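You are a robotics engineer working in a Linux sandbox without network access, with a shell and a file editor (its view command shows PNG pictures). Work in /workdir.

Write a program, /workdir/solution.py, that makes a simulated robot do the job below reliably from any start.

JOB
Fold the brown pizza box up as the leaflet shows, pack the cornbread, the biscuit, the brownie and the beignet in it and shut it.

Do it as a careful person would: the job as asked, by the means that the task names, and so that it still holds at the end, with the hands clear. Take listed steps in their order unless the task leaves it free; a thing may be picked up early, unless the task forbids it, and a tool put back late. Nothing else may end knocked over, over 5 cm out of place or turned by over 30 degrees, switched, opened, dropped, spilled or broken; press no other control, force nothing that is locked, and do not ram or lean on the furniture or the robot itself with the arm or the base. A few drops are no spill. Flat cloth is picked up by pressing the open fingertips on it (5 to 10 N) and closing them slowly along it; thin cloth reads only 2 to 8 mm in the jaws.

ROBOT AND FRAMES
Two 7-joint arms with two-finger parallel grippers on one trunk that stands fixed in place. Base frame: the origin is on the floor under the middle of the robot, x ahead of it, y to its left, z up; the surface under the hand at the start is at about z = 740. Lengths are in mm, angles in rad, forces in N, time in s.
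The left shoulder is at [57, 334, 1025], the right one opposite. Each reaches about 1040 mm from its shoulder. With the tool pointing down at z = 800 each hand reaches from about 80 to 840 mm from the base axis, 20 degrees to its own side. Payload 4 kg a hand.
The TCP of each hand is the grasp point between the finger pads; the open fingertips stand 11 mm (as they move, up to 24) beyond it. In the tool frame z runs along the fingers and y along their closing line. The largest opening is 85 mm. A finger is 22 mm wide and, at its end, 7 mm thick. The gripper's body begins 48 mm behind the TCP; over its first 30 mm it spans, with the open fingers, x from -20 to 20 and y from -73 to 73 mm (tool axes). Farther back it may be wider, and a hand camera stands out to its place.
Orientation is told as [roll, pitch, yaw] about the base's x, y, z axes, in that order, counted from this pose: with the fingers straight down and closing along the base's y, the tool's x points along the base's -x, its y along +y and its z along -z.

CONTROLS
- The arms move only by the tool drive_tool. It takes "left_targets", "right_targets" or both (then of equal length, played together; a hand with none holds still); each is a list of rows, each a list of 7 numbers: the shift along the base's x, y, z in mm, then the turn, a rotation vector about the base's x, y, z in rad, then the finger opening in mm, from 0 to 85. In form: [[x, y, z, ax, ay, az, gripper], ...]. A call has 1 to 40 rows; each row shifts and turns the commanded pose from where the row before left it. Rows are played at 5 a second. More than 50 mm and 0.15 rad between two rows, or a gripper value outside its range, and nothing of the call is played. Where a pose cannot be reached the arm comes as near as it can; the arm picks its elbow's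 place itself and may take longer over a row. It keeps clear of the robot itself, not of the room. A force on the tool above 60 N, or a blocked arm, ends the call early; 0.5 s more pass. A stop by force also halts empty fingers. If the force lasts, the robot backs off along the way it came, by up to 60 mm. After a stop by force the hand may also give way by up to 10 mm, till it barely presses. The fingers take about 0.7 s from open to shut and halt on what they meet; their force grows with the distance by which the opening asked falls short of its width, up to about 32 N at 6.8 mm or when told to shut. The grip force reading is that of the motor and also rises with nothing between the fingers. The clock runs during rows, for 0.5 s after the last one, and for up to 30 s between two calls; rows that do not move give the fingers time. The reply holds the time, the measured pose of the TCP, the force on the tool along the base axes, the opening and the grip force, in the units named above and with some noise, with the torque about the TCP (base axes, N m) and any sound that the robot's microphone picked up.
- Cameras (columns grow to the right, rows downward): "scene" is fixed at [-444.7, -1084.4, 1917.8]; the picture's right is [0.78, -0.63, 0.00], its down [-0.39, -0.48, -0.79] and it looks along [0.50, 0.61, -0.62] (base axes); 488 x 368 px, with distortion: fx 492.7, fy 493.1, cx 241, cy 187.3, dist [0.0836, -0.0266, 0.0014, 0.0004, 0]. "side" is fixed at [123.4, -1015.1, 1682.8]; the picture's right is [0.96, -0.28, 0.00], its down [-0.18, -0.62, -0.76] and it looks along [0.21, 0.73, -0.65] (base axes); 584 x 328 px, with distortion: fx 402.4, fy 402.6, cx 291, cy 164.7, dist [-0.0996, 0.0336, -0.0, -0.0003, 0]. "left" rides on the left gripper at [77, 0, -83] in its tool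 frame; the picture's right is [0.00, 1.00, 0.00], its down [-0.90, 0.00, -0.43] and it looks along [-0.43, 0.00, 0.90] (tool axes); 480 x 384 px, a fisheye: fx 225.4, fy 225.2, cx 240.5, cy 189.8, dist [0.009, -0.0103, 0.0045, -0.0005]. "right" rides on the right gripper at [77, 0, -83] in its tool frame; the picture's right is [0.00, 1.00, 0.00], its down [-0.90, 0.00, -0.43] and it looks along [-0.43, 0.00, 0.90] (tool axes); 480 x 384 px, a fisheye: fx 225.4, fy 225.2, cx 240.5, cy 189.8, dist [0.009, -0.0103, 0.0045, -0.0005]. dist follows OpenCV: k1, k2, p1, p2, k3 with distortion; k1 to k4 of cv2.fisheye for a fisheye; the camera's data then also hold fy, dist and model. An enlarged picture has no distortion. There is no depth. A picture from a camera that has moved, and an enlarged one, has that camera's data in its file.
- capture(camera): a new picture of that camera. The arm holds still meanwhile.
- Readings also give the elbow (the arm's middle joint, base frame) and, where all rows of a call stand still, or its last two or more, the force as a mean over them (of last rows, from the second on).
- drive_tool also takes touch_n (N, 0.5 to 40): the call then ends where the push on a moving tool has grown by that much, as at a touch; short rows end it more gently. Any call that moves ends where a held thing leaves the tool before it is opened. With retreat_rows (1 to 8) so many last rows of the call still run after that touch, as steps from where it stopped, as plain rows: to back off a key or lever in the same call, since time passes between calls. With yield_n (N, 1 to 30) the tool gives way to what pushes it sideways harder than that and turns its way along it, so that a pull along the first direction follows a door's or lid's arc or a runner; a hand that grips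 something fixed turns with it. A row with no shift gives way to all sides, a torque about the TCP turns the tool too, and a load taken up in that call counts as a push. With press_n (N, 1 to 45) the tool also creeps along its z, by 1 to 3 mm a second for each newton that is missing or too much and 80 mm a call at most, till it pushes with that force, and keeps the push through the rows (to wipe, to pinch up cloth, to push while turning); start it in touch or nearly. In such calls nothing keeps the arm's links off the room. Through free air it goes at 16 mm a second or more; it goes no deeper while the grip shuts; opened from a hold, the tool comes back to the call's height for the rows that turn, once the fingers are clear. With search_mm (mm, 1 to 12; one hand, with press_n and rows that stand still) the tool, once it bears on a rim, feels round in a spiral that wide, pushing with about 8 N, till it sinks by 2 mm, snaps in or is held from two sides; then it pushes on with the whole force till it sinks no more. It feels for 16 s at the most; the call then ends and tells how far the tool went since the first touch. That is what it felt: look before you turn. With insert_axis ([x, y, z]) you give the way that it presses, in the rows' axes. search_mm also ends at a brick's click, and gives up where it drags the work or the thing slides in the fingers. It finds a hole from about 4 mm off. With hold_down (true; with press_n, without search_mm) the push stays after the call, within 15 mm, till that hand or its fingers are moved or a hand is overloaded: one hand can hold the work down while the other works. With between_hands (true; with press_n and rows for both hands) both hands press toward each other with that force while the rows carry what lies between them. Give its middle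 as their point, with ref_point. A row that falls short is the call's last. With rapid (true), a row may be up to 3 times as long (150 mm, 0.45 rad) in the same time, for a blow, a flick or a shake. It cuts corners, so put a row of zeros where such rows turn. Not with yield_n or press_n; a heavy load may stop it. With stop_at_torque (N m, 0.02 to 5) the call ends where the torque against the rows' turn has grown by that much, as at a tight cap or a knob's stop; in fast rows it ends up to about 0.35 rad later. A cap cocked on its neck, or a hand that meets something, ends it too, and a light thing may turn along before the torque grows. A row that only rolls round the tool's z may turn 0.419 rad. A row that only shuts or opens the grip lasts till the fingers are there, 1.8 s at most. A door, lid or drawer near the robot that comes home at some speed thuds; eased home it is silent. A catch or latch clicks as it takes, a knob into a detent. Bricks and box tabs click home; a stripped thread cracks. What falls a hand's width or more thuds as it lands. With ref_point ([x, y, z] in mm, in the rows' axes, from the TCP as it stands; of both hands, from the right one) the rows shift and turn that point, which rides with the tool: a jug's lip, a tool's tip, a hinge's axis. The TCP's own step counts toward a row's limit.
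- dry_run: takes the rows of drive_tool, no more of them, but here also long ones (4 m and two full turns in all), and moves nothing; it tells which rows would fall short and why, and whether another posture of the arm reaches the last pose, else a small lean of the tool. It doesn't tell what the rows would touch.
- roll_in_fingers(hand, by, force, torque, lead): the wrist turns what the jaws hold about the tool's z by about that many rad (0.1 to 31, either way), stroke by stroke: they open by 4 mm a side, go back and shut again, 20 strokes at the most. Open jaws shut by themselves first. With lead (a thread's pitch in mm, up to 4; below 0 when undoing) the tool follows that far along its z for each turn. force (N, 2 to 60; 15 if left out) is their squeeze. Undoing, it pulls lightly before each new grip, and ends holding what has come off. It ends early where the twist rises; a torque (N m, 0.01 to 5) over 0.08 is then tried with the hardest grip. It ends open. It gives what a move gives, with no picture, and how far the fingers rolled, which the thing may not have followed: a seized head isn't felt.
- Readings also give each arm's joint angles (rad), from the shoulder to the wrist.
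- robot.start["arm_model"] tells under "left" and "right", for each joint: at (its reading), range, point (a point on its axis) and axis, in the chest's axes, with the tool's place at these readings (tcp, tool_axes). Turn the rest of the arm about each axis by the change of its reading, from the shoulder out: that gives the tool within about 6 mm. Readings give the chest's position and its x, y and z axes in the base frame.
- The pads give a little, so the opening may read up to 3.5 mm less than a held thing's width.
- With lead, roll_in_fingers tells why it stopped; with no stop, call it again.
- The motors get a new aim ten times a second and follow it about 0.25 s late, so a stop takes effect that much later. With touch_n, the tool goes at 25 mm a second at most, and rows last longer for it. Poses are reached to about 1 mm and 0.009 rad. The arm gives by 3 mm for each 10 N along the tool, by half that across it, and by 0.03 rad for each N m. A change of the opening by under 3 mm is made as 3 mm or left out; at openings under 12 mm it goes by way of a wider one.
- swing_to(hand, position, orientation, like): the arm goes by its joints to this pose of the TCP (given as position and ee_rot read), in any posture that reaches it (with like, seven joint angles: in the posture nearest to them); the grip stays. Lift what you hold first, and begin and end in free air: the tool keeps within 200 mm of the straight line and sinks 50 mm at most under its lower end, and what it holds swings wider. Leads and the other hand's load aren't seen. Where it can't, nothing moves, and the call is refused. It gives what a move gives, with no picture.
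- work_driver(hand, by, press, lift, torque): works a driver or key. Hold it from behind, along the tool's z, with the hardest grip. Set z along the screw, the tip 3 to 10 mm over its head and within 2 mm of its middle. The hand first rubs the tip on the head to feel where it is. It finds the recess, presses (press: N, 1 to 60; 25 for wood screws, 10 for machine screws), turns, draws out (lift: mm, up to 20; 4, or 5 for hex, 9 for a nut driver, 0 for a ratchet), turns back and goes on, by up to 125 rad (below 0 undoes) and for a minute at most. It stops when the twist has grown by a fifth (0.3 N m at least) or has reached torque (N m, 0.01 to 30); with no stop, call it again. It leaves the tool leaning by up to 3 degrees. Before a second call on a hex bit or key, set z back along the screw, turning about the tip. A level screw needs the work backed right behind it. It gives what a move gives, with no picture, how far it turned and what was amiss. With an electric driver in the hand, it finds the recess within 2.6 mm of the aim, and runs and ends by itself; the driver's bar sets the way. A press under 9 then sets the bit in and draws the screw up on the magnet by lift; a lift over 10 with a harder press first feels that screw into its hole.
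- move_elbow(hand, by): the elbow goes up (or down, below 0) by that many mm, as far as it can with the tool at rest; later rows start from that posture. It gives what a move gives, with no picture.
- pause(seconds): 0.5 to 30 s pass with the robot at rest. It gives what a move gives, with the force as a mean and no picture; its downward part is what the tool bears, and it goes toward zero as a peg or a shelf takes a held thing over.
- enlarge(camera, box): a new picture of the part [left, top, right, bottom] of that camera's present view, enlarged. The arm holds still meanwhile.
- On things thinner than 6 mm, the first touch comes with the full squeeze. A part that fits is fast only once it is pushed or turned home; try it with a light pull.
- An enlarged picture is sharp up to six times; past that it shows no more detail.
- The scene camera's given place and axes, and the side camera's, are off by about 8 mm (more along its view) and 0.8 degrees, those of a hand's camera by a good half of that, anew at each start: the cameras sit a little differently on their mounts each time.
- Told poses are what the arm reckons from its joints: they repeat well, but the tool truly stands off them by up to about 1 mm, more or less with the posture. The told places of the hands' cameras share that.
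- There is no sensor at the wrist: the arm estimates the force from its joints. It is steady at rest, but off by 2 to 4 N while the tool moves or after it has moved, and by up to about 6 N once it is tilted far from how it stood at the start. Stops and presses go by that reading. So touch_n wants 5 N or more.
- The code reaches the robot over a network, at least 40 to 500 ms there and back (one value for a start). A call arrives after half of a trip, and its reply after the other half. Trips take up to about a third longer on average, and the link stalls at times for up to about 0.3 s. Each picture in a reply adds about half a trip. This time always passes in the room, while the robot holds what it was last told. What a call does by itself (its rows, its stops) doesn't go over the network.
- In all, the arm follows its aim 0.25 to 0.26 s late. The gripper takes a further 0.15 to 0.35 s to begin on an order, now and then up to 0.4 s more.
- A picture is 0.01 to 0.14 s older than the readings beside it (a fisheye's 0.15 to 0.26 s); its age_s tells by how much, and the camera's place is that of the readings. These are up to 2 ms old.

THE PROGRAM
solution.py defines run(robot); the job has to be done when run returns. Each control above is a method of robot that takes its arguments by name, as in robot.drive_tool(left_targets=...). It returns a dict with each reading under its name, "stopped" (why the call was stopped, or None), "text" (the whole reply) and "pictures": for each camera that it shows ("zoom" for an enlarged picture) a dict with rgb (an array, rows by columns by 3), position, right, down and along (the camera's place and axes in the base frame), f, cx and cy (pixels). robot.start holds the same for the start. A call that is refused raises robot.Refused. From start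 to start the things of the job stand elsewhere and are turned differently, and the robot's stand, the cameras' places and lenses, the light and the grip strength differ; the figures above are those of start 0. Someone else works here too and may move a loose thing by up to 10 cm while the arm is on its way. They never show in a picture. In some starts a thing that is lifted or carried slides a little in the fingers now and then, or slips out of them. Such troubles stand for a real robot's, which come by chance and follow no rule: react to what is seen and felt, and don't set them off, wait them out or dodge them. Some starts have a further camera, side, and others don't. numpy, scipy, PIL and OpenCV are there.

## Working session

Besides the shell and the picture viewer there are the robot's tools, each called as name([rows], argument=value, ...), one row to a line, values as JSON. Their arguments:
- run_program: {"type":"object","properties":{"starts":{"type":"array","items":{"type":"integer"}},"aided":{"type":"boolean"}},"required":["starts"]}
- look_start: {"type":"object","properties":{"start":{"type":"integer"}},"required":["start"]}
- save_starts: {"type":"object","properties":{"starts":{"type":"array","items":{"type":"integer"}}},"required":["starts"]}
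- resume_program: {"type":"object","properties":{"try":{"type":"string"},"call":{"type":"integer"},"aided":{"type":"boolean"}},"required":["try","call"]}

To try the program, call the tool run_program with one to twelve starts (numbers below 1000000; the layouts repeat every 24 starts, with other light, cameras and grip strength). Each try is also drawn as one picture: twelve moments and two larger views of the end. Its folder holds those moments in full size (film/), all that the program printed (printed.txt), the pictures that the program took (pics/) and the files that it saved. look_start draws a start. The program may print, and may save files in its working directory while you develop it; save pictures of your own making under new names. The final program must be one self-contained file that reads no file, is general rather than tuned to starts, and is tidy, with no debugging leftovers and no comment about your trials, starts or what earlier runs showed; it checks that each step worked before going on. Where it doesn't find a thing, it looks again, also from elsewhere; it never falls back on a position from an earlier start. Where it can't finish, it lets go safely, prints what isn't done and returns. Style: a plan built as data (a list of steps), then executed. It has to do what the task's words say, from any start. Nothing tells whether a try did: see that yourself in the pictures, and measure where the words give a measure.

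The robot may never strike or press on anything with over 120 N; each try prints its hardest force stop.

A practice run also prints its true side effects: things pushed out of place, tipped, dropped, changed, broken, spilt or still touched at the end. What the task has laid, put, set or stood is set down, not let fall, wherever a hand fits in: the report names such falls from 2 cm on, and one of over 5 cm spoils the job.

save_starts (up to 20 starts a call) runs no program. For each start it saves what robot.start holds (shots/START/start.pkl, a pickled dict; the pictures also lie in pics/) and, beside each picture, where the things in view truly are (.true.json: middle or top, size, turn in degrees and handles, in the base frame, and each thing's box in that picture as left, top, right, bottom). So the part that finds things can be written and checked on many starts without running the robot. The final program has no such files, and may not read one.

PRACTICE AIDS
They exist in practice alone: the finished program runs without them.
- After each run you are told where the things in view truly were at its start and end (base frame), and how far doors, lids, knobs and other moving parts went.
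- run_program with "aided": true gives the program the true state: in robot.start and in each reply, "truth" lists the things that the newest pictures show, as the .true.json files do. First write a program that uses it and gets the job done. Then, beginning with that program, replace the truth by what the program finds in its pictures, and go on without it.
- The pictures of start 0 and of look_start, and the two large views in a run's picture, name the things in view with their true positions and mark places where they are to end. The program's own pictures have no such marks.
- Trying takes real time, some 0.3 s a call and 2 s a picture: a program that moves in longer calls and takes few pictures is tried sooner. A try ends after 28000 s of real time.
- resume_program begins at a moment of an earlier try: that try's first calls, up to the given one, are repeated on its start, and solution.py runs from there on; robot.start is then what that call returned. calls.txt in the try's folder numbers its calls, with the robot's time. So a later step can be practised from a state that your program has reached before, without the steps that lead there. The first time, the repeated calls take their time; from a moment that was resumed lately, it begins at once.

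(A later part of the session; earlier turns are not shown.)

```bash
cd /workdir; cat work/lib.py; cat work/st2.py; cat work/cr.py
```

```text
import numpy as np, json, cv2
from scipy.spatial.transform import Rotation as Rot, Slerp
np.set_printoptions(precision=1,suppress=True,linewidth=200)
LOG=open('log.txt','w')
def log(*a): print(*a,file=LOG,flush=True)
R0=np.diag([-1.,1,-1])
def rz(d): return Rot.from_euler('z',d,degrees=True).as_matrix()
def ry(d): return Rot.from_euler('y',d,degrees=True).as_matrix()
def rx(d): return Rot.from_euler('x',d,degrees=True).as_matrix()
def ori(yaw,lean=0,toward=0):
    """fingers down, turned by yaw; wrist leaning by lean degrees toward azimuth `toward`"""
    a=np.radians(toward); ax=np.array([-np.sin(a),np.cos(a),0])
    return Rot.from_rotvec(ax*np.radians(lean)).as_matrix()@rz(yaw)@R0
def tipz(w):
    return 10.5+np.sqrt(57.1**2-(w/2-4.9)**2)-43
class Rig:
    def __init__(s,robot):
        s.r=robot; s.seen={}; s.now={}; s.last=robot.start; s.p={}; s.R={}; s.g={}; s.truth={}
        s.take(robot.start)
        for h in ('left','right'):
            s.sync(h); s.g[h]=float(np.clip(round(s.last[h+'_gripper_width']),0,85))
            if s.g[h]<2: s.g[h]=0
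    def take(s,r):
        if 'left_position' in r: s.last=r
        if 'truth' in r:
            s.now={t['name'].replace('brown pizza box ',''):t for t in r['truth']}; s.truth.update(s.now)
        return r
    def meas(s,h):
        return np.array(s.last[h+'_position'],float),Rot.from_euler('xyz',s.last[h+'_ee_rot']).as_matrix()@R0
    def sync(s,h): s.p[h],s.R[h]=s.meas(h)
    def F(s,h): return np.array(s.last[h+'_ft_force'])
    def box(s):
        b=s.truth['brown pizza box']; s.c=np.array([b['centre'][0],b['centre'][1],740.]); s.yaw=(b['yaw']%360)-180; s.B=rz(s.yaw)
        M={'right side':(-86.5,0),'left side':(86.5,0),'front wall':(0,91.5),'back wall':(0,-91.5)}
        A=[(0,0)];P=[s.c[:2]]
        for n,m in M.items():
            if n in s.now: A.append(m);P.append(s.now[n]['pivot'][:2])
        A=np.array(A,float);P=np.array(P);a=A-A.mean(0);p=P-P.mean(0)
        if len(A)>3 and b['tilt']<2:
            y=np.degrees(np.arctan2((a[:,0]*p[:,1]-a[:,1]*p[:,0]).sum(),(a*p).sum()))
            s.yaw=float(np.clip(y,s.yaw-.5,s.yaw+.5)); s.B=rz(s.yaw); s.c[:2]=P.mean(0)-s.B[:2,:2]@A.mean(0)
    def up(s,h,z=130,g=None):
        p=s.p[h].copy(); p[2]=740+z; return (p,s.R[h],s.g[h] if g is None else g)
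    def aim(s,h,yaw):
        """turn wrist (fingers down) to box yaw, unwrapped"""
        s.go(**{h:(s.p[h],rz(s.yawof(h))@R0,s.g[h])})
        j7=s.last[h+'_joint angles'][6]; sg=-1 if h=='left' else 1
        d=(yaw+s.yaw-s.yawof(h)+180)%360-180
        d=min((d-360,d,d+360),key=lambda d:abs(j7+sg*np.radians(d)))
        if abs(d)>1: s.yawto(h,d)
    def yawof(s,h):
        y=s.R[h][:,1]; return np.degrees(np.arctan2(-y[0],y[1]))
    def pose(s,pt,R,g=0,off=(0,0,0)):
        """fingertip centre (+off in tool axes) at box point pt"""
        R=s.B@R
        return (s.c+s.B@np.array(pt,float)-R@(np.array([0,0,tipz(g)])+np.array(off,float)),R,g)
    def tip(s,h,off=(0,0,0)):
        p,R=s.meas(h); return s.B.T@(p+R@(np.array([0,0,tipz(s.last[h+'_gripper_width'])])+np.array(off,float))-s.c)
    def go(s,left=None,right=None,step=40,turn=0.14,still=0,tag='',free=False,**kw):
        way={h:(w if isinstance(w,list) else [w]) for h,w in (('left',left),('right',right)) if w is not None}
        rows={h:[] for h in way}
        for i in range(len(next(iter(way.values())))):
            d={h:(w[i][0]-s.p[h],Rot.from_matrix(w[i][1]@s.R[h].T).as_rotvec()) for h,w in way.items()}
            n=int(max(1,*[np.ceil(max(np.linalg.norm(a)/step,np.linalg.norm(b)/turn)) for a,b in d.values()]))
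            for h,w in way.items():
                rows[h]+=[[*map(float,d[h][0]/n),*map(float,d[h][1]/n),float(w[i][2])]]*n
                s.p[h],s.R[h],s.g[h]=w[i]
        for h in way: rows[h]+=[[0,0,0,0,0,0,float(s.g[h])]]*max(still,int(free))
        N=len(rows[h])
        for k in range(0,N,40):
            r=s.take(s.r.drive_tool(**{h+'_targets':rows[h][k:k+40] for h in rows},**kw))
            if r['stopped']: break
        if r['stopped'] and 'left the tool' in r['stopped'] and len(way[h])==1:
            for h in way: s.sync(h)
            return s.go(**way,step=step,turn=turn,still=still,tag=tag,free=free,**kw)
        err={h:','.join('%.0f'%x for x in s.B.T@(s.meas(h)[0]-s.p[h])) for h in way}
        if r['stopped'] or 'press_n' in kw or 'reach' in r['text']:
            for h in way: s.sync(h)
        if free:
            for h in way: s.p[h]=s.meas(h)[0]
        if tag or r['stopped'] or 'reach' in r['text']: s.rep(tag,way,err)
        return r
    def rep(s,tag,hs=('left','right'),err=None):
        r=s.last
        std=('time','position','ee_rot','ft_force','wrist_torque','gripper_width','grasp_force','joint angles','elbow','chest','joints allow','mean force','stops so far')
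        ex=[l for l in r['text'].split('\n') if not any(k in l.split(':')[0] for k in std)]
        v=lambda a,f='%.1f':','.join(f%x for x in a)
        print(tag,'t%.0f'%r['time'],*[f"{h[0]}[{v(s.tip(h))}] F[{v(s.B.T@s.F(h),'%.0f')}] w{r[h+'_gripper_width']:.0f}"+(f" e[{err[h]}]" if err else '') for h in hs],'|',s.ang(),*[e[:140] for e in ex],file=LOG,flush=True)
    def ang(s):
        sh=lambda n:''.join(w[0] for w in n.split()).upper() if ' ' in n else n
        b=s.now.get('brown pizza box',{})
        A={sh(n):round(t['now']) for n,t in s.now.items() if 'now' in t}; A['box']=(*[round(x) for x in b.get('centre',[])],b.get('yaw'),b.get('tilt'))
        o=' '.join(f"{n}{a}".replace(' ','') for n,a in sorted(A.items()) if s.seen.get(n,0)!=a); s.seen.update(A); return o
    def yawto(s,h,dy):
        n=int(np.ceil(abs(np.radians(dy))/0.4)); z=s.R[h][:,2]*(-np.radians(dy)/n)
        s.take(s.r.drive_tool(**{h+'_targets':[[0,0,0,*map(float,z),float(s.g[h])]]*n}))
        s.R[h]=Rot.from_rotvec(z*n).as_matrix()@s.R[h]
    def shot(s,cam,pt=None,half=150):
        if pt is None: return s.take(s.r.capture(camera=cam))['pictures'][cam]
        if cam in ('left','right'):
            p,R=s.meas(cam); c=dict(s.r.start['pictures'].get(cam,{})) or dict(f=225.,cx=240,cy=190,model='fisheye',dist=[0]*4,rgb=np.zeros((384,480)))
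            c.update(position=p+R@[77,0,-83],right=R@[0,1,0],down=R@[-.9036,0,-.4284],along=R@[-.4284,0,.9036])
        else:
            if cam not in FIX: FIX[cam]=s.r.start['pictures'].get(cam) or s.r.capture(camera=cam)['pictures'][cam]
            c=FIX[cam]
        P=s.c+s.B@np.array(pt,float); uv=proj(c,P); hh=half*c['f']/np.linalg.norm(P-c['position'])
        H,W=c['rgb'].shape[:2]
        b=[int(max(0,uv[0]-hh)),int(max(0,uv[1]-hh)),int(min(W,uv[0]+hh)),int(min(H,uv[1]+hh))]
        return s.take(s.r.enlarge(camera=cam,box=b))['pictures']['zoom']
FIX={}
def proj(c,P):
    d=np.asarray(P,float)-c['position']; x=d@c['right'];y=d@c['down'];z=d@c['along']
    m=c.get('model')
    if m=='fisheye':
        r=np.hypot(x,y)+1e-9; th=np.arctan2(r,z); k=c['dist']
        td=th*(1+k[0]*th**2+k[1]*th**4+k[2]*th**6+k[3]*th**8)
        u,v=td*x/r,td*y/r
    else:
        u,v=x/z,y/z
    return np.stack([c['cx']+c['f']*u,c['cy']+c.get('fy',c['f'])*v],-1)
def lean2(yaw,du,dv):
    return ry(du)@rx(-dv)@rz(yaw)@R0
YAW={'left':270,'right':90}; SV={'left':1,'right':-1}; OTH={'left':'right','right':'left'}
SH={'left':np.array([60,330,1025.]),'right':np.array([60,-330,1025.])}
def reach(g,h,pts,R,lo=290,hi=700):
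    for _ in range(40):
        W=[g.c+g.B@(np.array(p)-R[:,2]*334)-SH[h] for p in pts]; d=[np.linalg.norm(w) for w in W]
        if max(d)>hi: e=-W[np.argmax(d)]
        elif min(d)<lo: e=W[np.argmin(d)]
        else: break
        e=g.B.T@e; ax=np.cross([0,0,1],e); R=Rot.from_rotvec(ax/np.linalg.norm(ax)*np.radians(1)).as_matrix()@R
    return R
def shift(g,h,d):
    return (g.p[h]+g.B@np.array(d,float),g.R[h],g.g[h])
def press(g,o,force,other={}):
    """holder stands 12 mm over the card"""
    f0=g.F(o)[2]
    g.go(**{o:shift(g,o,(0,0,-20))},**other,step=4)
    for _ in range(2):
        f=g.F(o)[2]-f0; e=g.meas(o)[0][2]-g.p[o][2]
        if abs(f-force)<4: break
        k=np.clip(f/max(e,2),1.2,3)
        g.go(**{o:shift(g,o,(0,0,-np.clip((force-f)/k,-10,12)))},step=4)
def drag(g,x,y,yaw=0,pl=(0,120),pr=(0,-230),depth=6):
    RL=g.B@lean2(270-g.yaw,0,12); RR=g.B@lean2(90-g.yaw,0,-5)
    PP=lambda z:dict(left=g.pose((*pl,z),g.B.T@RL,0),right=g.pose((*pr,z),g.B.T@RR,0))
    g.go(**PP(60)); g.go(**PP(12)); g.go(**PP(3-depth),step=4)
    c0,y0=g.c.copy(),g.yaw; W={'left':[],'right':[]}
    for t in np.linspace(0,1,7)[1:]:
        g.c=c0+t*(np.array([x,y,740.])-c0); g.yaw=y0+t*(yaw-y0); g.B=rz(g.yaw)
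        for h,p in PP(3-depth).items(): W[h].append(p)
    g.go(**W,step=8)
    g.go(**PP(60),tag='dragged'); g.box()
def side(g,s,pk=144,ov=13):
    h='right' if s>0 else 'left'; o=OTH[h]; V=10*SV[h]; y=YAW[h]
    off=(0,-7*SV[h]*s,0); L=54.5
    P=lambda u,z,dv=0:g.pose((s*u,V,z),lean2(y,2*s,dv*SV[h]),0,off)
    hp=(-s*20,-V); RH=reach(g,o,[(*hp,0)],lean2(YAW[o],0,24*SV[o]))
    g.go(**{h:P(149,90),o:g.pose((*hp,90),RH,0)})
    g.go(**{h:P(148,12),o:g.pose((*hp,18),RH,0)})
    press(g,o,35,{h:P(148,-4.5)})
    g.go(**{h:P(141-ov,-4.5),o:shift(g,o,(4*s,0,0))},step=3,tag='in')
    g.go(**{h:[P(86.5+L*np.cos(t)-ov*np.cos(t/2),(L-ov*.3)*np.sin(t)) for t in np.radians(range(0,46,5))]},step=5,tag='lift')
    g.go(**{h:[P(150,40),P(153,10),P(153,0)]},step=12,tag='rel')
    def at(a):
        t=np.radians(a); r=L-12; k=np.interp(a,[90,130],[7,1.5])
        return P(86.5+r*np.cos(t)+k*np.sin(t),r*np.sin(t)-k*np.cos(t),np.interp(a,[90,120],[10,18]))
    g.go(**{h:[P(144,0),P(134,0),P(130,10),P(124,20),P(112,32,4)]},step=5,tag='seat')
    g.go(**{h:[P(100,39,8),at(90)]},step=8,tag='a90')
    g.go(**{h:[at(a) for a in np.linspace(100,pk,6)]},step=10)
    g.take(g.r.pause(seconds=8)); g.rep('pk',[h])
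    g.go(**{h:[at(a) for a in np.linspace(pk,90,5)]+[P(125,45,18),P(125,90,18)]},step=15)
    g.go(**{o:g.up(o,90)},tag='free'); g.box()
def ear(g,su,sv,peak=145):
    h='left' if sv>0 else 'right'
    R=reach(g,h,[(su*125,sv*135,22),(su*40,sv*60,22)],lean2(YAW[h],0,8*sv)); r=45; z=22
    def P(a,z=z,extra=0):
        a=np.radians(a); d=np.array([-np.sin(a),np.cos(a)]); n=np.array([np.cos(a),np.sin(a)])
        sup=max(7*abs(n[0])+11*abs(n[1]),13.5*abs(n[0])+7.5*abs(n[1]))+1.5+extra
        q=np.array([86.5,88.3])+d*r+n*sup
        return g.pose((su*q[0],sv*q[1],z),R,0)
    g.go(**{h:[P(0,100,22),P(0,z,22)]})
    g.go(**{h:[P(a) for a in range(0,peak+1,10)]},step=10)
    g.take(g.r.pause(seconds=8)); g.rep('epk',[h])
    g.go(**{h:[P(a) for a in range(peak,59,-15)]+[P(60,100)]},step=15)
def ears(g,sv):
    h='left' if sv>0 else 'right'; o=OTH[h]
    RH=reach(g,o,[(0,-40*sv,0)],lean2(YAW[o],0,15*SV[o]))
    g.go(**{h:g.pose((0,130*sv,100),lean2(YAW[h],0,8*sv),0),o:g.pose((0,-40*sv,90),RH,0)})
    g.go(**{o:g.pose((0,-40*sv,18),RH,0)}); press(g,o,25)
    ear(g,1,sv); ear(g,-1,sv)
    g.go(**{o:g.up(o,120)},tag='ears'); g.box()
def turn(ax,deg): return Rot.from_rotvec(np.array(ax,float)*np.radians(deg)).as_matrix()
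def crease(g,h,yaw,H,n,L,hp,pk,ov=13,lean=0,late=18,hold=8,hl=24):
    """H hinge point, n outward; lean: wrist toward own side along the hinge"""
    o=OTH[h]; n=np.array([*n,0.]); H=np.array([*H,0.]); Z=np.array([0,0,1.])
    t=np.array([0,SV[h],0.]) if n[0] else np.array([-1.,0,0])
    Rb=rz(yaw)@R0; off=(0,-7*np.sign(Rb[:,1]@n),0)
    def P(d,z,k=0):
        a=lean+k*max(late-lean,0)
        return g.pose(H+n*d+Z*(z+8.5*abs(np.sin(np.radians(a)))),turn(np.cross(Z,n),2)@turn(np.cross(Z,t),a)@Rb,0,off)
    RH=reach(g,o,[(*hp,0)],lean2(YAW[o],0,hl*SV[o]))
    g.go(**{h:P(L+9,90),o:g.pose((*hp,90),RH,0)})
    g.go(**{h:P(L+8,12),o:g.pose((*hp,18),RH,0)},free=True)
    g.go(**{o:g.pose((*hp,18),RH,0)}) if 0 else None
    press(g,o,35,{h:P(L+7,-4.5)})
    g.go(**{h:P(L-ov,-4.5),o:shift(g,o,4*n)},step=3,tag='in')
    g.go(**{h:[P(L*np.cos(a)-ov*np.cos(a/2),(L-ov*.3)*np.sin(a)) for a in np.radians(range(0,51,5))]},step=5,tag='lift')
    g.go(**{h:[P(L+9,L*.75),P(L+12,10),P(L+12,0)]},step=12,tag='rel')
    def at(a):
        b=np.radians(a); r=L-12; k=np.interp(a,[90,130],[7,1.5])
        return P(r*np.cos(b)+k*np.sin(b),r*np.sin(b)-k*np.cos(b),np.interp(a,[90,120],[.5,1]))
    f=L/54.5
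    g.go(**{h:[P(L+3,0),P(L-7,0),P(L-11,10*f),P(L-17*f,20*f),P(25.5*f,31*f,.2),P(13.5,L-15.5,.4),at(90)]},step=6,tag='a90')
    g.go(**{h:[at(a) for a in np.linspace(95,pk,6)]},step=10)
    if hold: g.take(g.r.pause(seconds=hold))
    g.rep('pk',[h])
    g.go(**{h:[at(a) for a in np.linspace(pk,90,5)]+[P(L-12,L-10,1),P(L-12,90,1)]},step=15)
    g.go(**{o:g.up(o,90)},tag='free'); g.box()
def need(g,h,pt,t,lo=285,hi=690):
    """least lean along t that brings the wrist within reach"""
    for a in sorted(range(-10,40,2),key=abs):
        w=g.c+g.B@(np.array([*pt,0.])+334*(np.array([*t,0.])*np.sin(np.radians(a))+np.array([0,0,np.cos(np.radians(a))])))-SH[h]
        if lo<np.linalg.norm(w)<hi: return a
    return a
```

```bash
cd /workdir; for f in front.py e14.py e15.py back.py e16.py e17.py b.sh p.sh cam.py gm.py mont.py; do echo "=== $f"; cat work/$f; done
```

```text
=== front.py
def front(g):
    RH=lean2(90,0,-15); ov=12
    def P(v,z,w=0,lean=2): return g.pose((0,v,z),lean2(180,0,lean),w,(0,w/2+7,0))
    g.go(left=P(215,90),right=g.pose((0,-30,90),RH,0))
    g.go(left=P(214,12),right=g.pose((0,-30,18),RH,0))
    press(g,'right',35,dict(left=P(214,-4.5)))
    g.go(left=P(206.5-ov,-4.5),right=shift(g,'right',(0,3,0)),step=3,tag='in')
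    g.go(left=[P(151+55.5*np.cos(t)-ov*np.cos(t/2),(55.5-ov*.3)*np.sin(t)) for t in np.radians(range(0,61,5))],step=5,tag='lift')
    g.go(left=[P(218,50),P(220,8)],step=12,tag='rel')
    arc=lambda R,a,dz=0,dv=0,**k:P(91.5+R*np.cos(np.radians(a))+dv,R*np.sin(np.radians(a))+dz,**k)
    g.go(left=[P(208,8),P(198,18),arc(104,26,-17,6),arc(104,35,-17,6)],step=6,tag='f1')
    g.go(left=[arc(104,a,-16,5) for a in (45,55,62)],step=8,tag='f2')
    g.go(left=[arc(91,70,0,3,w=20,lean=6),arc(91,85,0,2,w=38,lean=12),arc(91,97,0,0,w=38,lean=16),arc(91,108,0,0,w=38,lean=20)],step=8,tag='f3')
    def Q(v,z,w,lean): 
        return g.pose((0,v,z),lean2(180,0,lean),w,(0,-w/2,0))
    g.go(left=[Q(98,62,38,20),Q(94,52,38,20)],step=6,tag='r1')
    g.go(left=[Q(94,42,38,20)],step=6,tag='r2')
    g.shot('scene',(0,80,30),120)
    g.go(left=[Q(94,30,38,12)],step=6,tag='r3')
    g.go(left=[Q(94,18,38,0)],step=6,tag='r4')
    for w in (30,22,16,12,5):
        g.go(left=Q(94,17,w,0) if w>10 else (g.p['left'],g.R['left'],w),step=6,still=2,tag=f'w{w}')
    g.shot('scene',(0,80,30),120)
    g.go(left=shift(g,'left',(0,0,-8)),step=2,tag='dn')
    g.take(g.r.pause(seconds=5))
    g.go(left=(g.p['left'],g.R['left'],30),still=3,tag='open')
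    g.go(left=g.up('left',120),right=g.up('right',120),tag='up')
    g.shot('scene',(0,40,30),150); g.shot('left')
=== e14.py
def run(robot):
    g=Rig(robot); g.g['left']=5; g.shot('left'); g.box()
    R=lean2(90,-12,-30)
    P=lambda z:g.pose((-68,84,z),R,0,(6,0,0))
    g.go(right=g.up('right',60)); g.go(right=P(85),tag='pre')
    for z in (62,54,48,42,36):
        g.go(right=P(z),step=3,tag=f'z{z}')
    g.shot('scene',(0,80,30),120)
    g.take(g.r.pause(seconds=8)); g.rep('held')
    g.go(right=P(85),tag='off')
    g.go(left=(g.p['left'],g.R['left'],20),still=3,tag='open')
    g.go(left=(g.p['left'],g.R['left'],50),still=3,tag='open')
    g.shot('scene',(0,80,30),120)
=== e15.py
def run(robot):
    g=Rig(robot); g.g['left']=5; g.shot('left'); g.box()
    g.go(left=shift(g,'left',(0,0,2)),right=g.up('right',120),free=True)
    g.go(left=shift(g,'left',(0,110,0)),step=15,tag='slid')
    g.go(left=(g.p['left'],g.R['left'],30),still=2); g.sync('left')
    g.go(left=g.up('left',130),free=True); g.box(); g.aim('left',270)
    g.go(left=g.pose((0,-150,150),lean2(270,0,20),0),right=g.pose((0,-300,150),lean2(90,0,-15),0),free=True)
    g.shot('right'); g.box(); g.rep('w')
    crease(g,'left',270,(-82.4,-230),(-1,0),45.6,(20,-250),156,lean=need(g,'left',(-135,-230),(0,1)))
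    crease(g,'right',90,(82.4,-250),(1,0),45.6,(-20,-230),156)
    g.go(right=g.pose((0,-370,120),lean2(90,0,0),0)); g.aim('right',180)
    crease(g,'right',180,(0,-320),(0,-1),45.5,(0,-215),112,late=0,hold=0)
    g.shot('right'); g.shot('scene',(0,-150,30),250)
=== back.py
def sind(a): return np.sin(np.radians(a))
def cosd(a): return np.cos(np.radians(a))
def back(g,flap=58):
    RH=reach(g,'left',[(0,20,0)],lean2(270,0,24))
    def P(e,w,out=0,top=25):
        lam=min(flap-90+e,top); r=228.5+2*min(e/20,1)
        return g.pose((0,-91.5-r*cosd(e)+(16+out)*sind(lam),1.5+r*sind(e)+(16+out)*cosd(lam)),lean2(180,0,lam),w)
    g.go(left=g.pose((0,20,90),RH,0),right=P(0,30,70))
    g.go(left=g.pose((0,20,18),RH,0),right=P(0,30,40),free=True)
    press(g,'left',30,dict(right=P(0,30)))
    g.go(right=P(0,0),still=4,tag='pinch')
    g.go(right=[P(e,0) for e in range(5,46,5)],step=20,tag='e45')
    g.go(right=[P(e,0) for e in np.linspace(50,92,9)],step=20,tag='e92')
    g.take(g.r.pause(seconds=8))
    g.go(right=[P(e,0) for e in np.linspace(87,52,8)],step=20,tag='e52')
    g.go(right=P(52,30),still=3); g.sync('right')
    g.go(right=P(52,30,60),left=g.up('left',90),free=True,tag='free'); g.box()
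def shut(g):
    RL=lean2(270,0,38)
    def P(a,r,w,lam,out=0):
        d=np.array([-cosd(a),sind(a)]); n=np.array([-sind(a),-cosd(a)])
        q=(np.array([-91.5,1.5])+(55+r)*d if a<=90 else np.array([-91.5,56.5])+r*d)+n*(1.5+out)
        y=np.array([cosd(lam),-sind(lam)]); side=np.clip(-(n@y)*4,-1,1)
        return g.pose((0,*q),lean2(180,0,lam),w,(0,-(w/2+3.5+3.5*side),0))
    g.go(left=g.pose((0,80,110),RL,0),right=g.pose((0,-330,260),lean2(180,0,-20),0))
    g.go(left=g.pose((0,80,80),RL,0),right=g.pose((0,-300,110),lean2(180,0,-58),0),free=True)
    press(g,'left',28,dict(right=P(50,135,0,-60,25))); g.rep('held')
    g.go(right=[P(a,135-(a-50)*.9,max(a-60,0),-60+(a-50)*.55) for a in range(50,91,5)],step=15,tag='a90')
    for lo,hi in ((95,120),(125,140),(145,160)):
        g.go(right=[P(a,np.interp(a,[90,150],[99,76]),np.interp(a,[90,130],[30,85]),np.interp(a,[90,140],[-38,-30])) for a in range(lo,hi+1,5)],step=12,tag=f'a{hi}')
        if hi==140: g.shot('scene',(0,0,60),200)
    g.shot('scene',(0,0,60),200)
    Q=lambda v,z,lam:g.pose((0,v,z),lean2(270,0,lam),0,(-11,0,0))
    g.go(left=[Q(78,72,38),Q(130,72,38),Q(130,78,0)],step=20,free=True,tag='away')
    g.go(left=[Q(112,78,0),Q(100,70,4),Q(88,64,10),Q(77,63,15)],step=6,tag='tuck')
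    g.shot('scene',(0,0,60),200)
    g.go(right=P(168,76,85,-30),step=3,tag='a168')
    g.go(right=P(175,75,85,-30),step=3,tag='a175')
    g.go(left=[Q(100,66,15),Q(130,100,15)],step=15,tag='off')
    g.go(right=P(186,74,85,-30),step=3,tag='a186')
    g.shot('scene',(0,0,60),200)
    g.take(g.r.pause(seconds=8))
    g.go(right=[shift(g,'right',(0,-6,10)),shift(g,'right',(0,-20,90))],step=6,tag='rel')
    for _ in range(3): g.take(g.r.pause(seconds=10)); g.rep('wait',[])
    g.shot('scene',(0,0,60),200)
=== e16.py
def run(robot):
    g=Rig(robot); g.shot('right'); g.box()
    back(g); g.shot('left'); shut(g)
=== e17.py
def run(robot):
    g=Rig(robot); g.shot('left'); g.box()
    g.go(left=g.pose((0,250,150),lean2(270,0,0),70),free=True,still=3); g.shot('left')
    def grip(w):
        r=g.go(left=(g.p['left'],g.R['left'],w),still=3); return f"{w:.1f}:{r['left_gripper_width']:.1f}/{r['left_grasp_force']:.1f}"
    log('empty',*[grip(w) for w in (60,56,52,48,54,50,46,70)])
    for name,spot,last in (('cornbread',(36,-38),2),('biscuit',(-36,-38),3),('brownie',(36,35),4),('beignet',(-36,35),5)):
        t=g.truth[name]; q=g.B.T@(np.array(t['centre'])-g.c); yaw=(t['yaw']-g.yaw-270+45)%90-45+270
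        k=int(round((yaw+g.yaw-t['yaw'])/90))%2; W=t['size'][1-k]
        P=lambda z,w:(g.pose((q[0],q[1],z),lean2(yaw,0,0),W)[0],g.B@lean2(yaw,0,0),w)
        g.go(left=P(110,W+12)); g.go(left=P(60,W+12),free=True); g.go(left=P(24,W+12),step=12,free=True)
        o=[]
        for d in np.arange(-1,last+.1,1): o.append(grip(W-d)); grip(W+5) if d<last else 0
        log(name,W,*o)
        w=W-last
        g.go(left=P(110,w),step=15); log('  up',g.truth[name]['centre'],g.last['left_gripper_width'],g.last['left_grasp_force'],g.F('left'))
        Q=lambda z,w:(g.pose((*spot,z),lean2(270,0,0),W)[0],g.B@lean2(270,0,0),w)
        g.go(left=Q(100,w),step=25,free=True); g.go(left=Q(40,w),step=15,free=True); g.go(left=Q(17.5,w),step=6,tag='set')
        g.go(left=Q(17.5,W+5),still=2); g.sync('left'); g.go(left=Q(110,W+5),step=20,free=True)
        log('  at',g.B.T@(np.array(g.truth[name]['centre'])-g.c),g.truth[name]['yaw'],g.truth[name]['size'])
        g.shot('left')
=== b.sh
#!/bin/bash
cd /workdir/work; cat lib.py "$@" > ../solution.py; python3 -m py_compile ../solution.py && rm -rf ../__pycache__
=== p.sh
#!/bin/bash
d=$(ls -d /workdir/runs/* | tail -1); [ -n "$1" ] && d=$(ls -d /workdir/runs/$1*)
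cat $(find $d -name log.txt) | cut -c1-260
=== cam.py
import numpy as np, cv2, json
def load(p):
    c=json.load(open(p[:-4]+'.json'))
    c={k:(np.array(v) if isinstance(v,list) else v) for k,v in c.items()}
    c['rgb']=cv2.imread(p)[...,::-1].copy()
    return c
def proj(c,P):
    d=np.asarray(P,float)-c['position']; x=d@c['right'];y=d@c['down'];z=d@c['along']
    m=c.get('model')
    if m=='fisheye':
        r=np.hypot(x,y)+1e-9; th=np.arctan2(r,z); k=c['dist']
        td=th*(1+k[0]*th**2+k[1]*th**4+k[2]*th**6+k[3]*th**8)
        u,v=td*x/r,td*y/r
    else:
        u,v=x/z,y/z
        if m=='radial':
            k=c['dist'];r2=u*u+v*v;g=1+k[0]*r2+k[1]*r2**2+k[4]*r2**3
            u,v=u*g+2*k[2]*u*v+k[3]*(r2+2*u*u),v*g+k[2]*(r2+2*v*v)+2*k[3]*u*v
    return np.stack([c['cx']+c['f']*u,c['cy']+c.get('fy',c['f'])*v],-1)
def ortho(c,P):
    uv=proj(c,P).astype(np.float32)
    return cv2.remap(c['rgb'],uv[...,0],uv[...,1],cv2.INTER_CUBIC),uv
=== gm.py
import numpy as np
from scipy.spatial.transform import Rotation as Rot
def bx(c,h,R=np.eye(3)): return (np.array(c,float),np.array(h,float),R)
def link(a,b,hx,ht):
    a=np.array(a,float);b=np.array(b,float);d=b-a;L=np.linalg.norm(d);d/=L
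    R=np.array([[1,0,0],[0,d[1],d[0]],[0,-d[0],d[1]]])
    m=(a+b)/2
    return bx([0,m[0],m[1]],[hx,ht,L/2+ht*.7],R)
def gripper(w):
    dy=w/2-4.9; dz=np.sqrt(57.1**2-dy*dy); t=10.5+dz-43; Z=-138.5
    B={}
    ang=np.arctan2(37.6,43)-np.arctan2(dy,dz)
    k=np.array([30.6+31.5*np.cos(ang)+4.1*np.sin(ang),54.9+Z+31.5*np.sin(ang)-4.1*np.cos(ang)])
    for s in (1,-1):
        B[f'pad{s}']=bx([0,s*(w/2+3.5),t-18.75],[11,3.5,18.75])
        B[f'back{s}']=bx([0,s*(w/2+10),t-25],[7.5,3.5,17])
        i0=np.array([12.7,61.4+Z]); i1=i0+[dy,dz]; o1=np.array([30.6,54.9+Z])+[dy,dz]
        f=lambda p:[s*p[0],p[1]]
        B[f'ik{s}']=link(f(i0),f(i1),19.5,6)
        B[f'of{s}']=link(f(k),f(o1),13.5,6)
        B[f'fo{s}']=link(f(i1),f(o1),8,6)
        B[f'ok{s}']=link(f([30.6,54.9+Z]),f(k),6,6)
    B['palm']=bx([0,0,-80],[20,42,16])
    B['body']=bx([0,0,-115],[37.5,37.5,25])
    B['wrist']=bx([0,0,-230],[43,43,90])
    B['cam']=bx([85,0,-100],[14,14,14],Rot.from_euler('y',-25,degrees=True).as_matrix())
    B['stalk']=bx([55,0,-116],[20,6,9])
    B['vis']=bx([57,0,-158],[22,46,20])
    B['blk']=bx([-40,0,-108],[10,20,22])
    return B
SG=np.array([[i,j,k] for i in(-1,1) for j in(-1,1) for k in(-1,1)])
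ED=[(a,b) for a in range(8) for b in range(a) if bin(a^b).count('1')==1]
def corners(b): return b[0]+(SG*b[1])@b[2].T
=== mont.py
import sys,cv2,glob,numpy as np
# usage: mont.py run [pattern] [cols] [size] [first] [last]
run=sorted(glob.glob('/workdir/runs/*'))[-1] if sys.argv[1]=='-' else glob.glob('/workdir/runs/'+sys.argv[1]+'*')[0]
pat=sys.argv[2] if len(sys.argv)>2 else '*'
cols=int(sys.argv[3]) if len(sys.argv)>3 else 3; sz=int(sys.argv[4]) if len(sys.argv)>4 else 480
f=[x for x in sorted(glob.glob(run+'/pics/*'+pat+'.png')) if '/000_' not in x]
if len(sys.argv)>5: f=f[int(sys.argv[5]):(int(sys.argv[6]) if len(sys.argv)>6 else None)]
ims=[]
for x in f:
    im=cv2.imread(x); k=sz/max(im.shape[:2]); im=cv2.resize(im,None,fx=k,fy=k,interpolation=cv2.INTER_AREA)
    o=np.zeros((sz,sz,3),np.uint8); o[:im.shape[0],:im.shape[1]]=im[:sz,:sz]; cv2.putText(o,x.split('/')[-1][:-4],(3,14),0,.5,(0,255,255),1); ims.append(o)
while len(ims)%cols: ims.append(np.zeros((sz,sz,3),np.uint8))
cv2.imwrite('/workdir/work/m.png',np.vstack([np.hstack(ims[i:i+cols]) for i in range(0,len(ims),cols)]))
print(run,len(f))
```

View /workdir/start0/pics/000_scene.png

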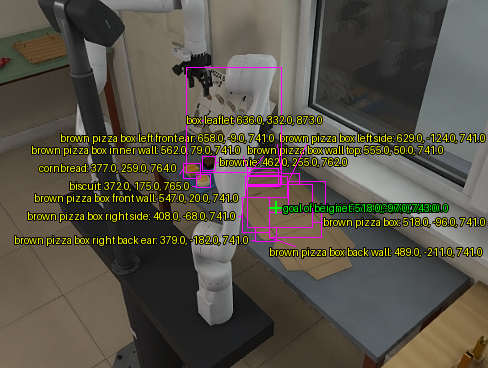

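```bash
cd /workdir; ls shots/0 shots/0/pics; cat shots/0/pics/*scene.true.json | head -c 6000; ls runs
```

```text
shots/0:
pics
start.pkl

shots/0/pics:
000_left.json
000_left.png
000_left.true.json
000_right.json
000_right.png
000_right.true.json
000_scene.json
000_scene.png
000_scene.true.json
000_side.json
000_side.png
000_side.true.json
{"time_s": 0.0, "things": [{"name": "brown pizza box", "centre": [518.0, -96.0, 741.0], "size": [173.0, 183.0, 3.0], "yaw": 166.0, "tilt": 0, "foot_top_z": [740.0, 743.0], "box": [247, 184, 312, 227]}, {"name": "cornbread", "centre": [377.0, 259.0, 764.0], "size": [48.0, 48.0, 28.0], "yaw": -89.0, "tilt": 0, "foot_top_z": [750.0, 778.0], "box": [183, 163, 200, 178]}, {"name": "brown pizza box inside", "top": [518.0, -97.0, 743.0], "size": [146.0, 146.0], "yaw": 166.0}, {"name": "biscuit", "centre": [372.0, 175.0, 765.0], "size": [53.0, 53.0, 31.0], "yaw": -93.0, "tilt": 0, "foot_top_z": [750.0, 781.0], "box": [196, 174, 210, 187]}, {"name": "brownie", "centre": [462.0, 255.0, 762.0], "size": [50.0, 46.0, 24.0], "yaw": -96.0, "tilt": 0, "foot_top_z": [750.0, 774.0], "box": [202, 156, 215, 170]}, {"name": "beignet", "centre": [457.0, 170.0, 764.0], "size": [54.0, 54.0, 29.0], "yaw": -86.0, "tilt": 0, "foot_top_z": [750.0, 779.0]}, {"name": "brown pizza box right side", "centre": [408.0, -68.0, 741.0], "moves": "turns", "axis": [0.24, 0.97, 0.0], "pivot": [434.0, -75.0, 741.0], "now": -0.0, "shut_open": [90.0, 0.0], "box": [242, 197, 269, 232]}, {"name": "brown pizza box right front ear", "centre": [436.0, 46.0, 741.0], "handles": [[446.0, 67.0, 741.0]], "moves": "turns", "axis": [0.97, -0.24, 0.0], "pivot": [429.0, 18.0, 741.0], "now": -0.0, "shut_open": [90.0, 0.0]}, {"name": "brown pizza box front wall", "centre": [547.0, 20.0, 741.0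], "moves": "turns", "axis": [0.97, -0.24, 0.0], "pivot": [541.0, -7.0, 741.0], "now": -0.0, "shut_open": [90.0, 0.0], "box": [245, 176, 287, 197]}, {"name": "brown pizza box wall top", "centre": [555.0, 50.0, 741.0], "moves": "turns", "axis": [0.97, -0.24, 0.0], "pivot": [554.0, 47.0, 741.0], "now": -0.0, "shut_open": [90.0, 0.0], "box": [247, 175, 280, 186]}, {"name": "brown pizza box right back ear", "centre": [379.0, -182.0, 741.0], "handles": [[378.0, -205.0, 741.0]], "moves": "turns", "axis": [-0.97, 0.24, 0.0], "pivot": [385.0, -153.0, 741.0], "now": 0.0, "shut_open": [90.0, 0.0], "box": [255, 227, 276, 241]}, {"name": "brown pizza box inner wall", "centre": [562.0, 79.0, 741.0], "handles": [[567.0, 98.0, 741.0]], "moves": "turns", "axis": [0.97, -0.24, 0.0], "pivot": [556.0, 53.0, 741.0], "now": -0.0, "shut_open": [90.0, 0.0], "box": [247, 168, 278, 185]}, {"name": "brown pizza box back wall", "centre": [489.0, -211.0, 741.0], "moves": "turns", "axis": [-0.97, 0.24, 0.0], "pivot": [496.0, -184.0, 741.0], "now": -0.0, "shut_open": [90.0, 0.0], "box": [269, 212, 321, 237]}, {"name": "brown pizza box left side", "centre": [629.0, -124.0, 741.0], "moves": "turns", "axis": [-0.24, -0.97, 0.0], "pivot": [602.0, -117.0, 741.0], "now": -0.0, "shut_open": [90.0, 0.0], "box": [288, 181, 325, 212]}, {"name": "brown pizza box left front ear", "centre": [658.0, -9.0, 741.0], "handles": [[653.0, 15.0, 741.0]], "moves": "turns", "axis": [0.97, -0.24, 0.0], "pivot": [651.0, -38.0, 741.0], "now": -0.0, "shut_open": [90.0, 0.0], "box": [281, 173, 299, 184]}, {"name": "box leaflet", "centre": [636.0, 332.0, 873.0], "size": [420.0, 193.0, 265.0], "yaw": -91.0, "tilt": 0, "foot_top_z": [740.0, 1005.0], "box": [186, 67, 281, 172]}]}003_start6
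004_start6
005_start10
006_start10
007_start10
008_start10
009_start10
010_start20
011_start20
012_start9
013_start9
014_start9
015_start9
016_start9
017_start9
018_start9
019_start9
020_start9
021_start9
022_start9
023_start9
```

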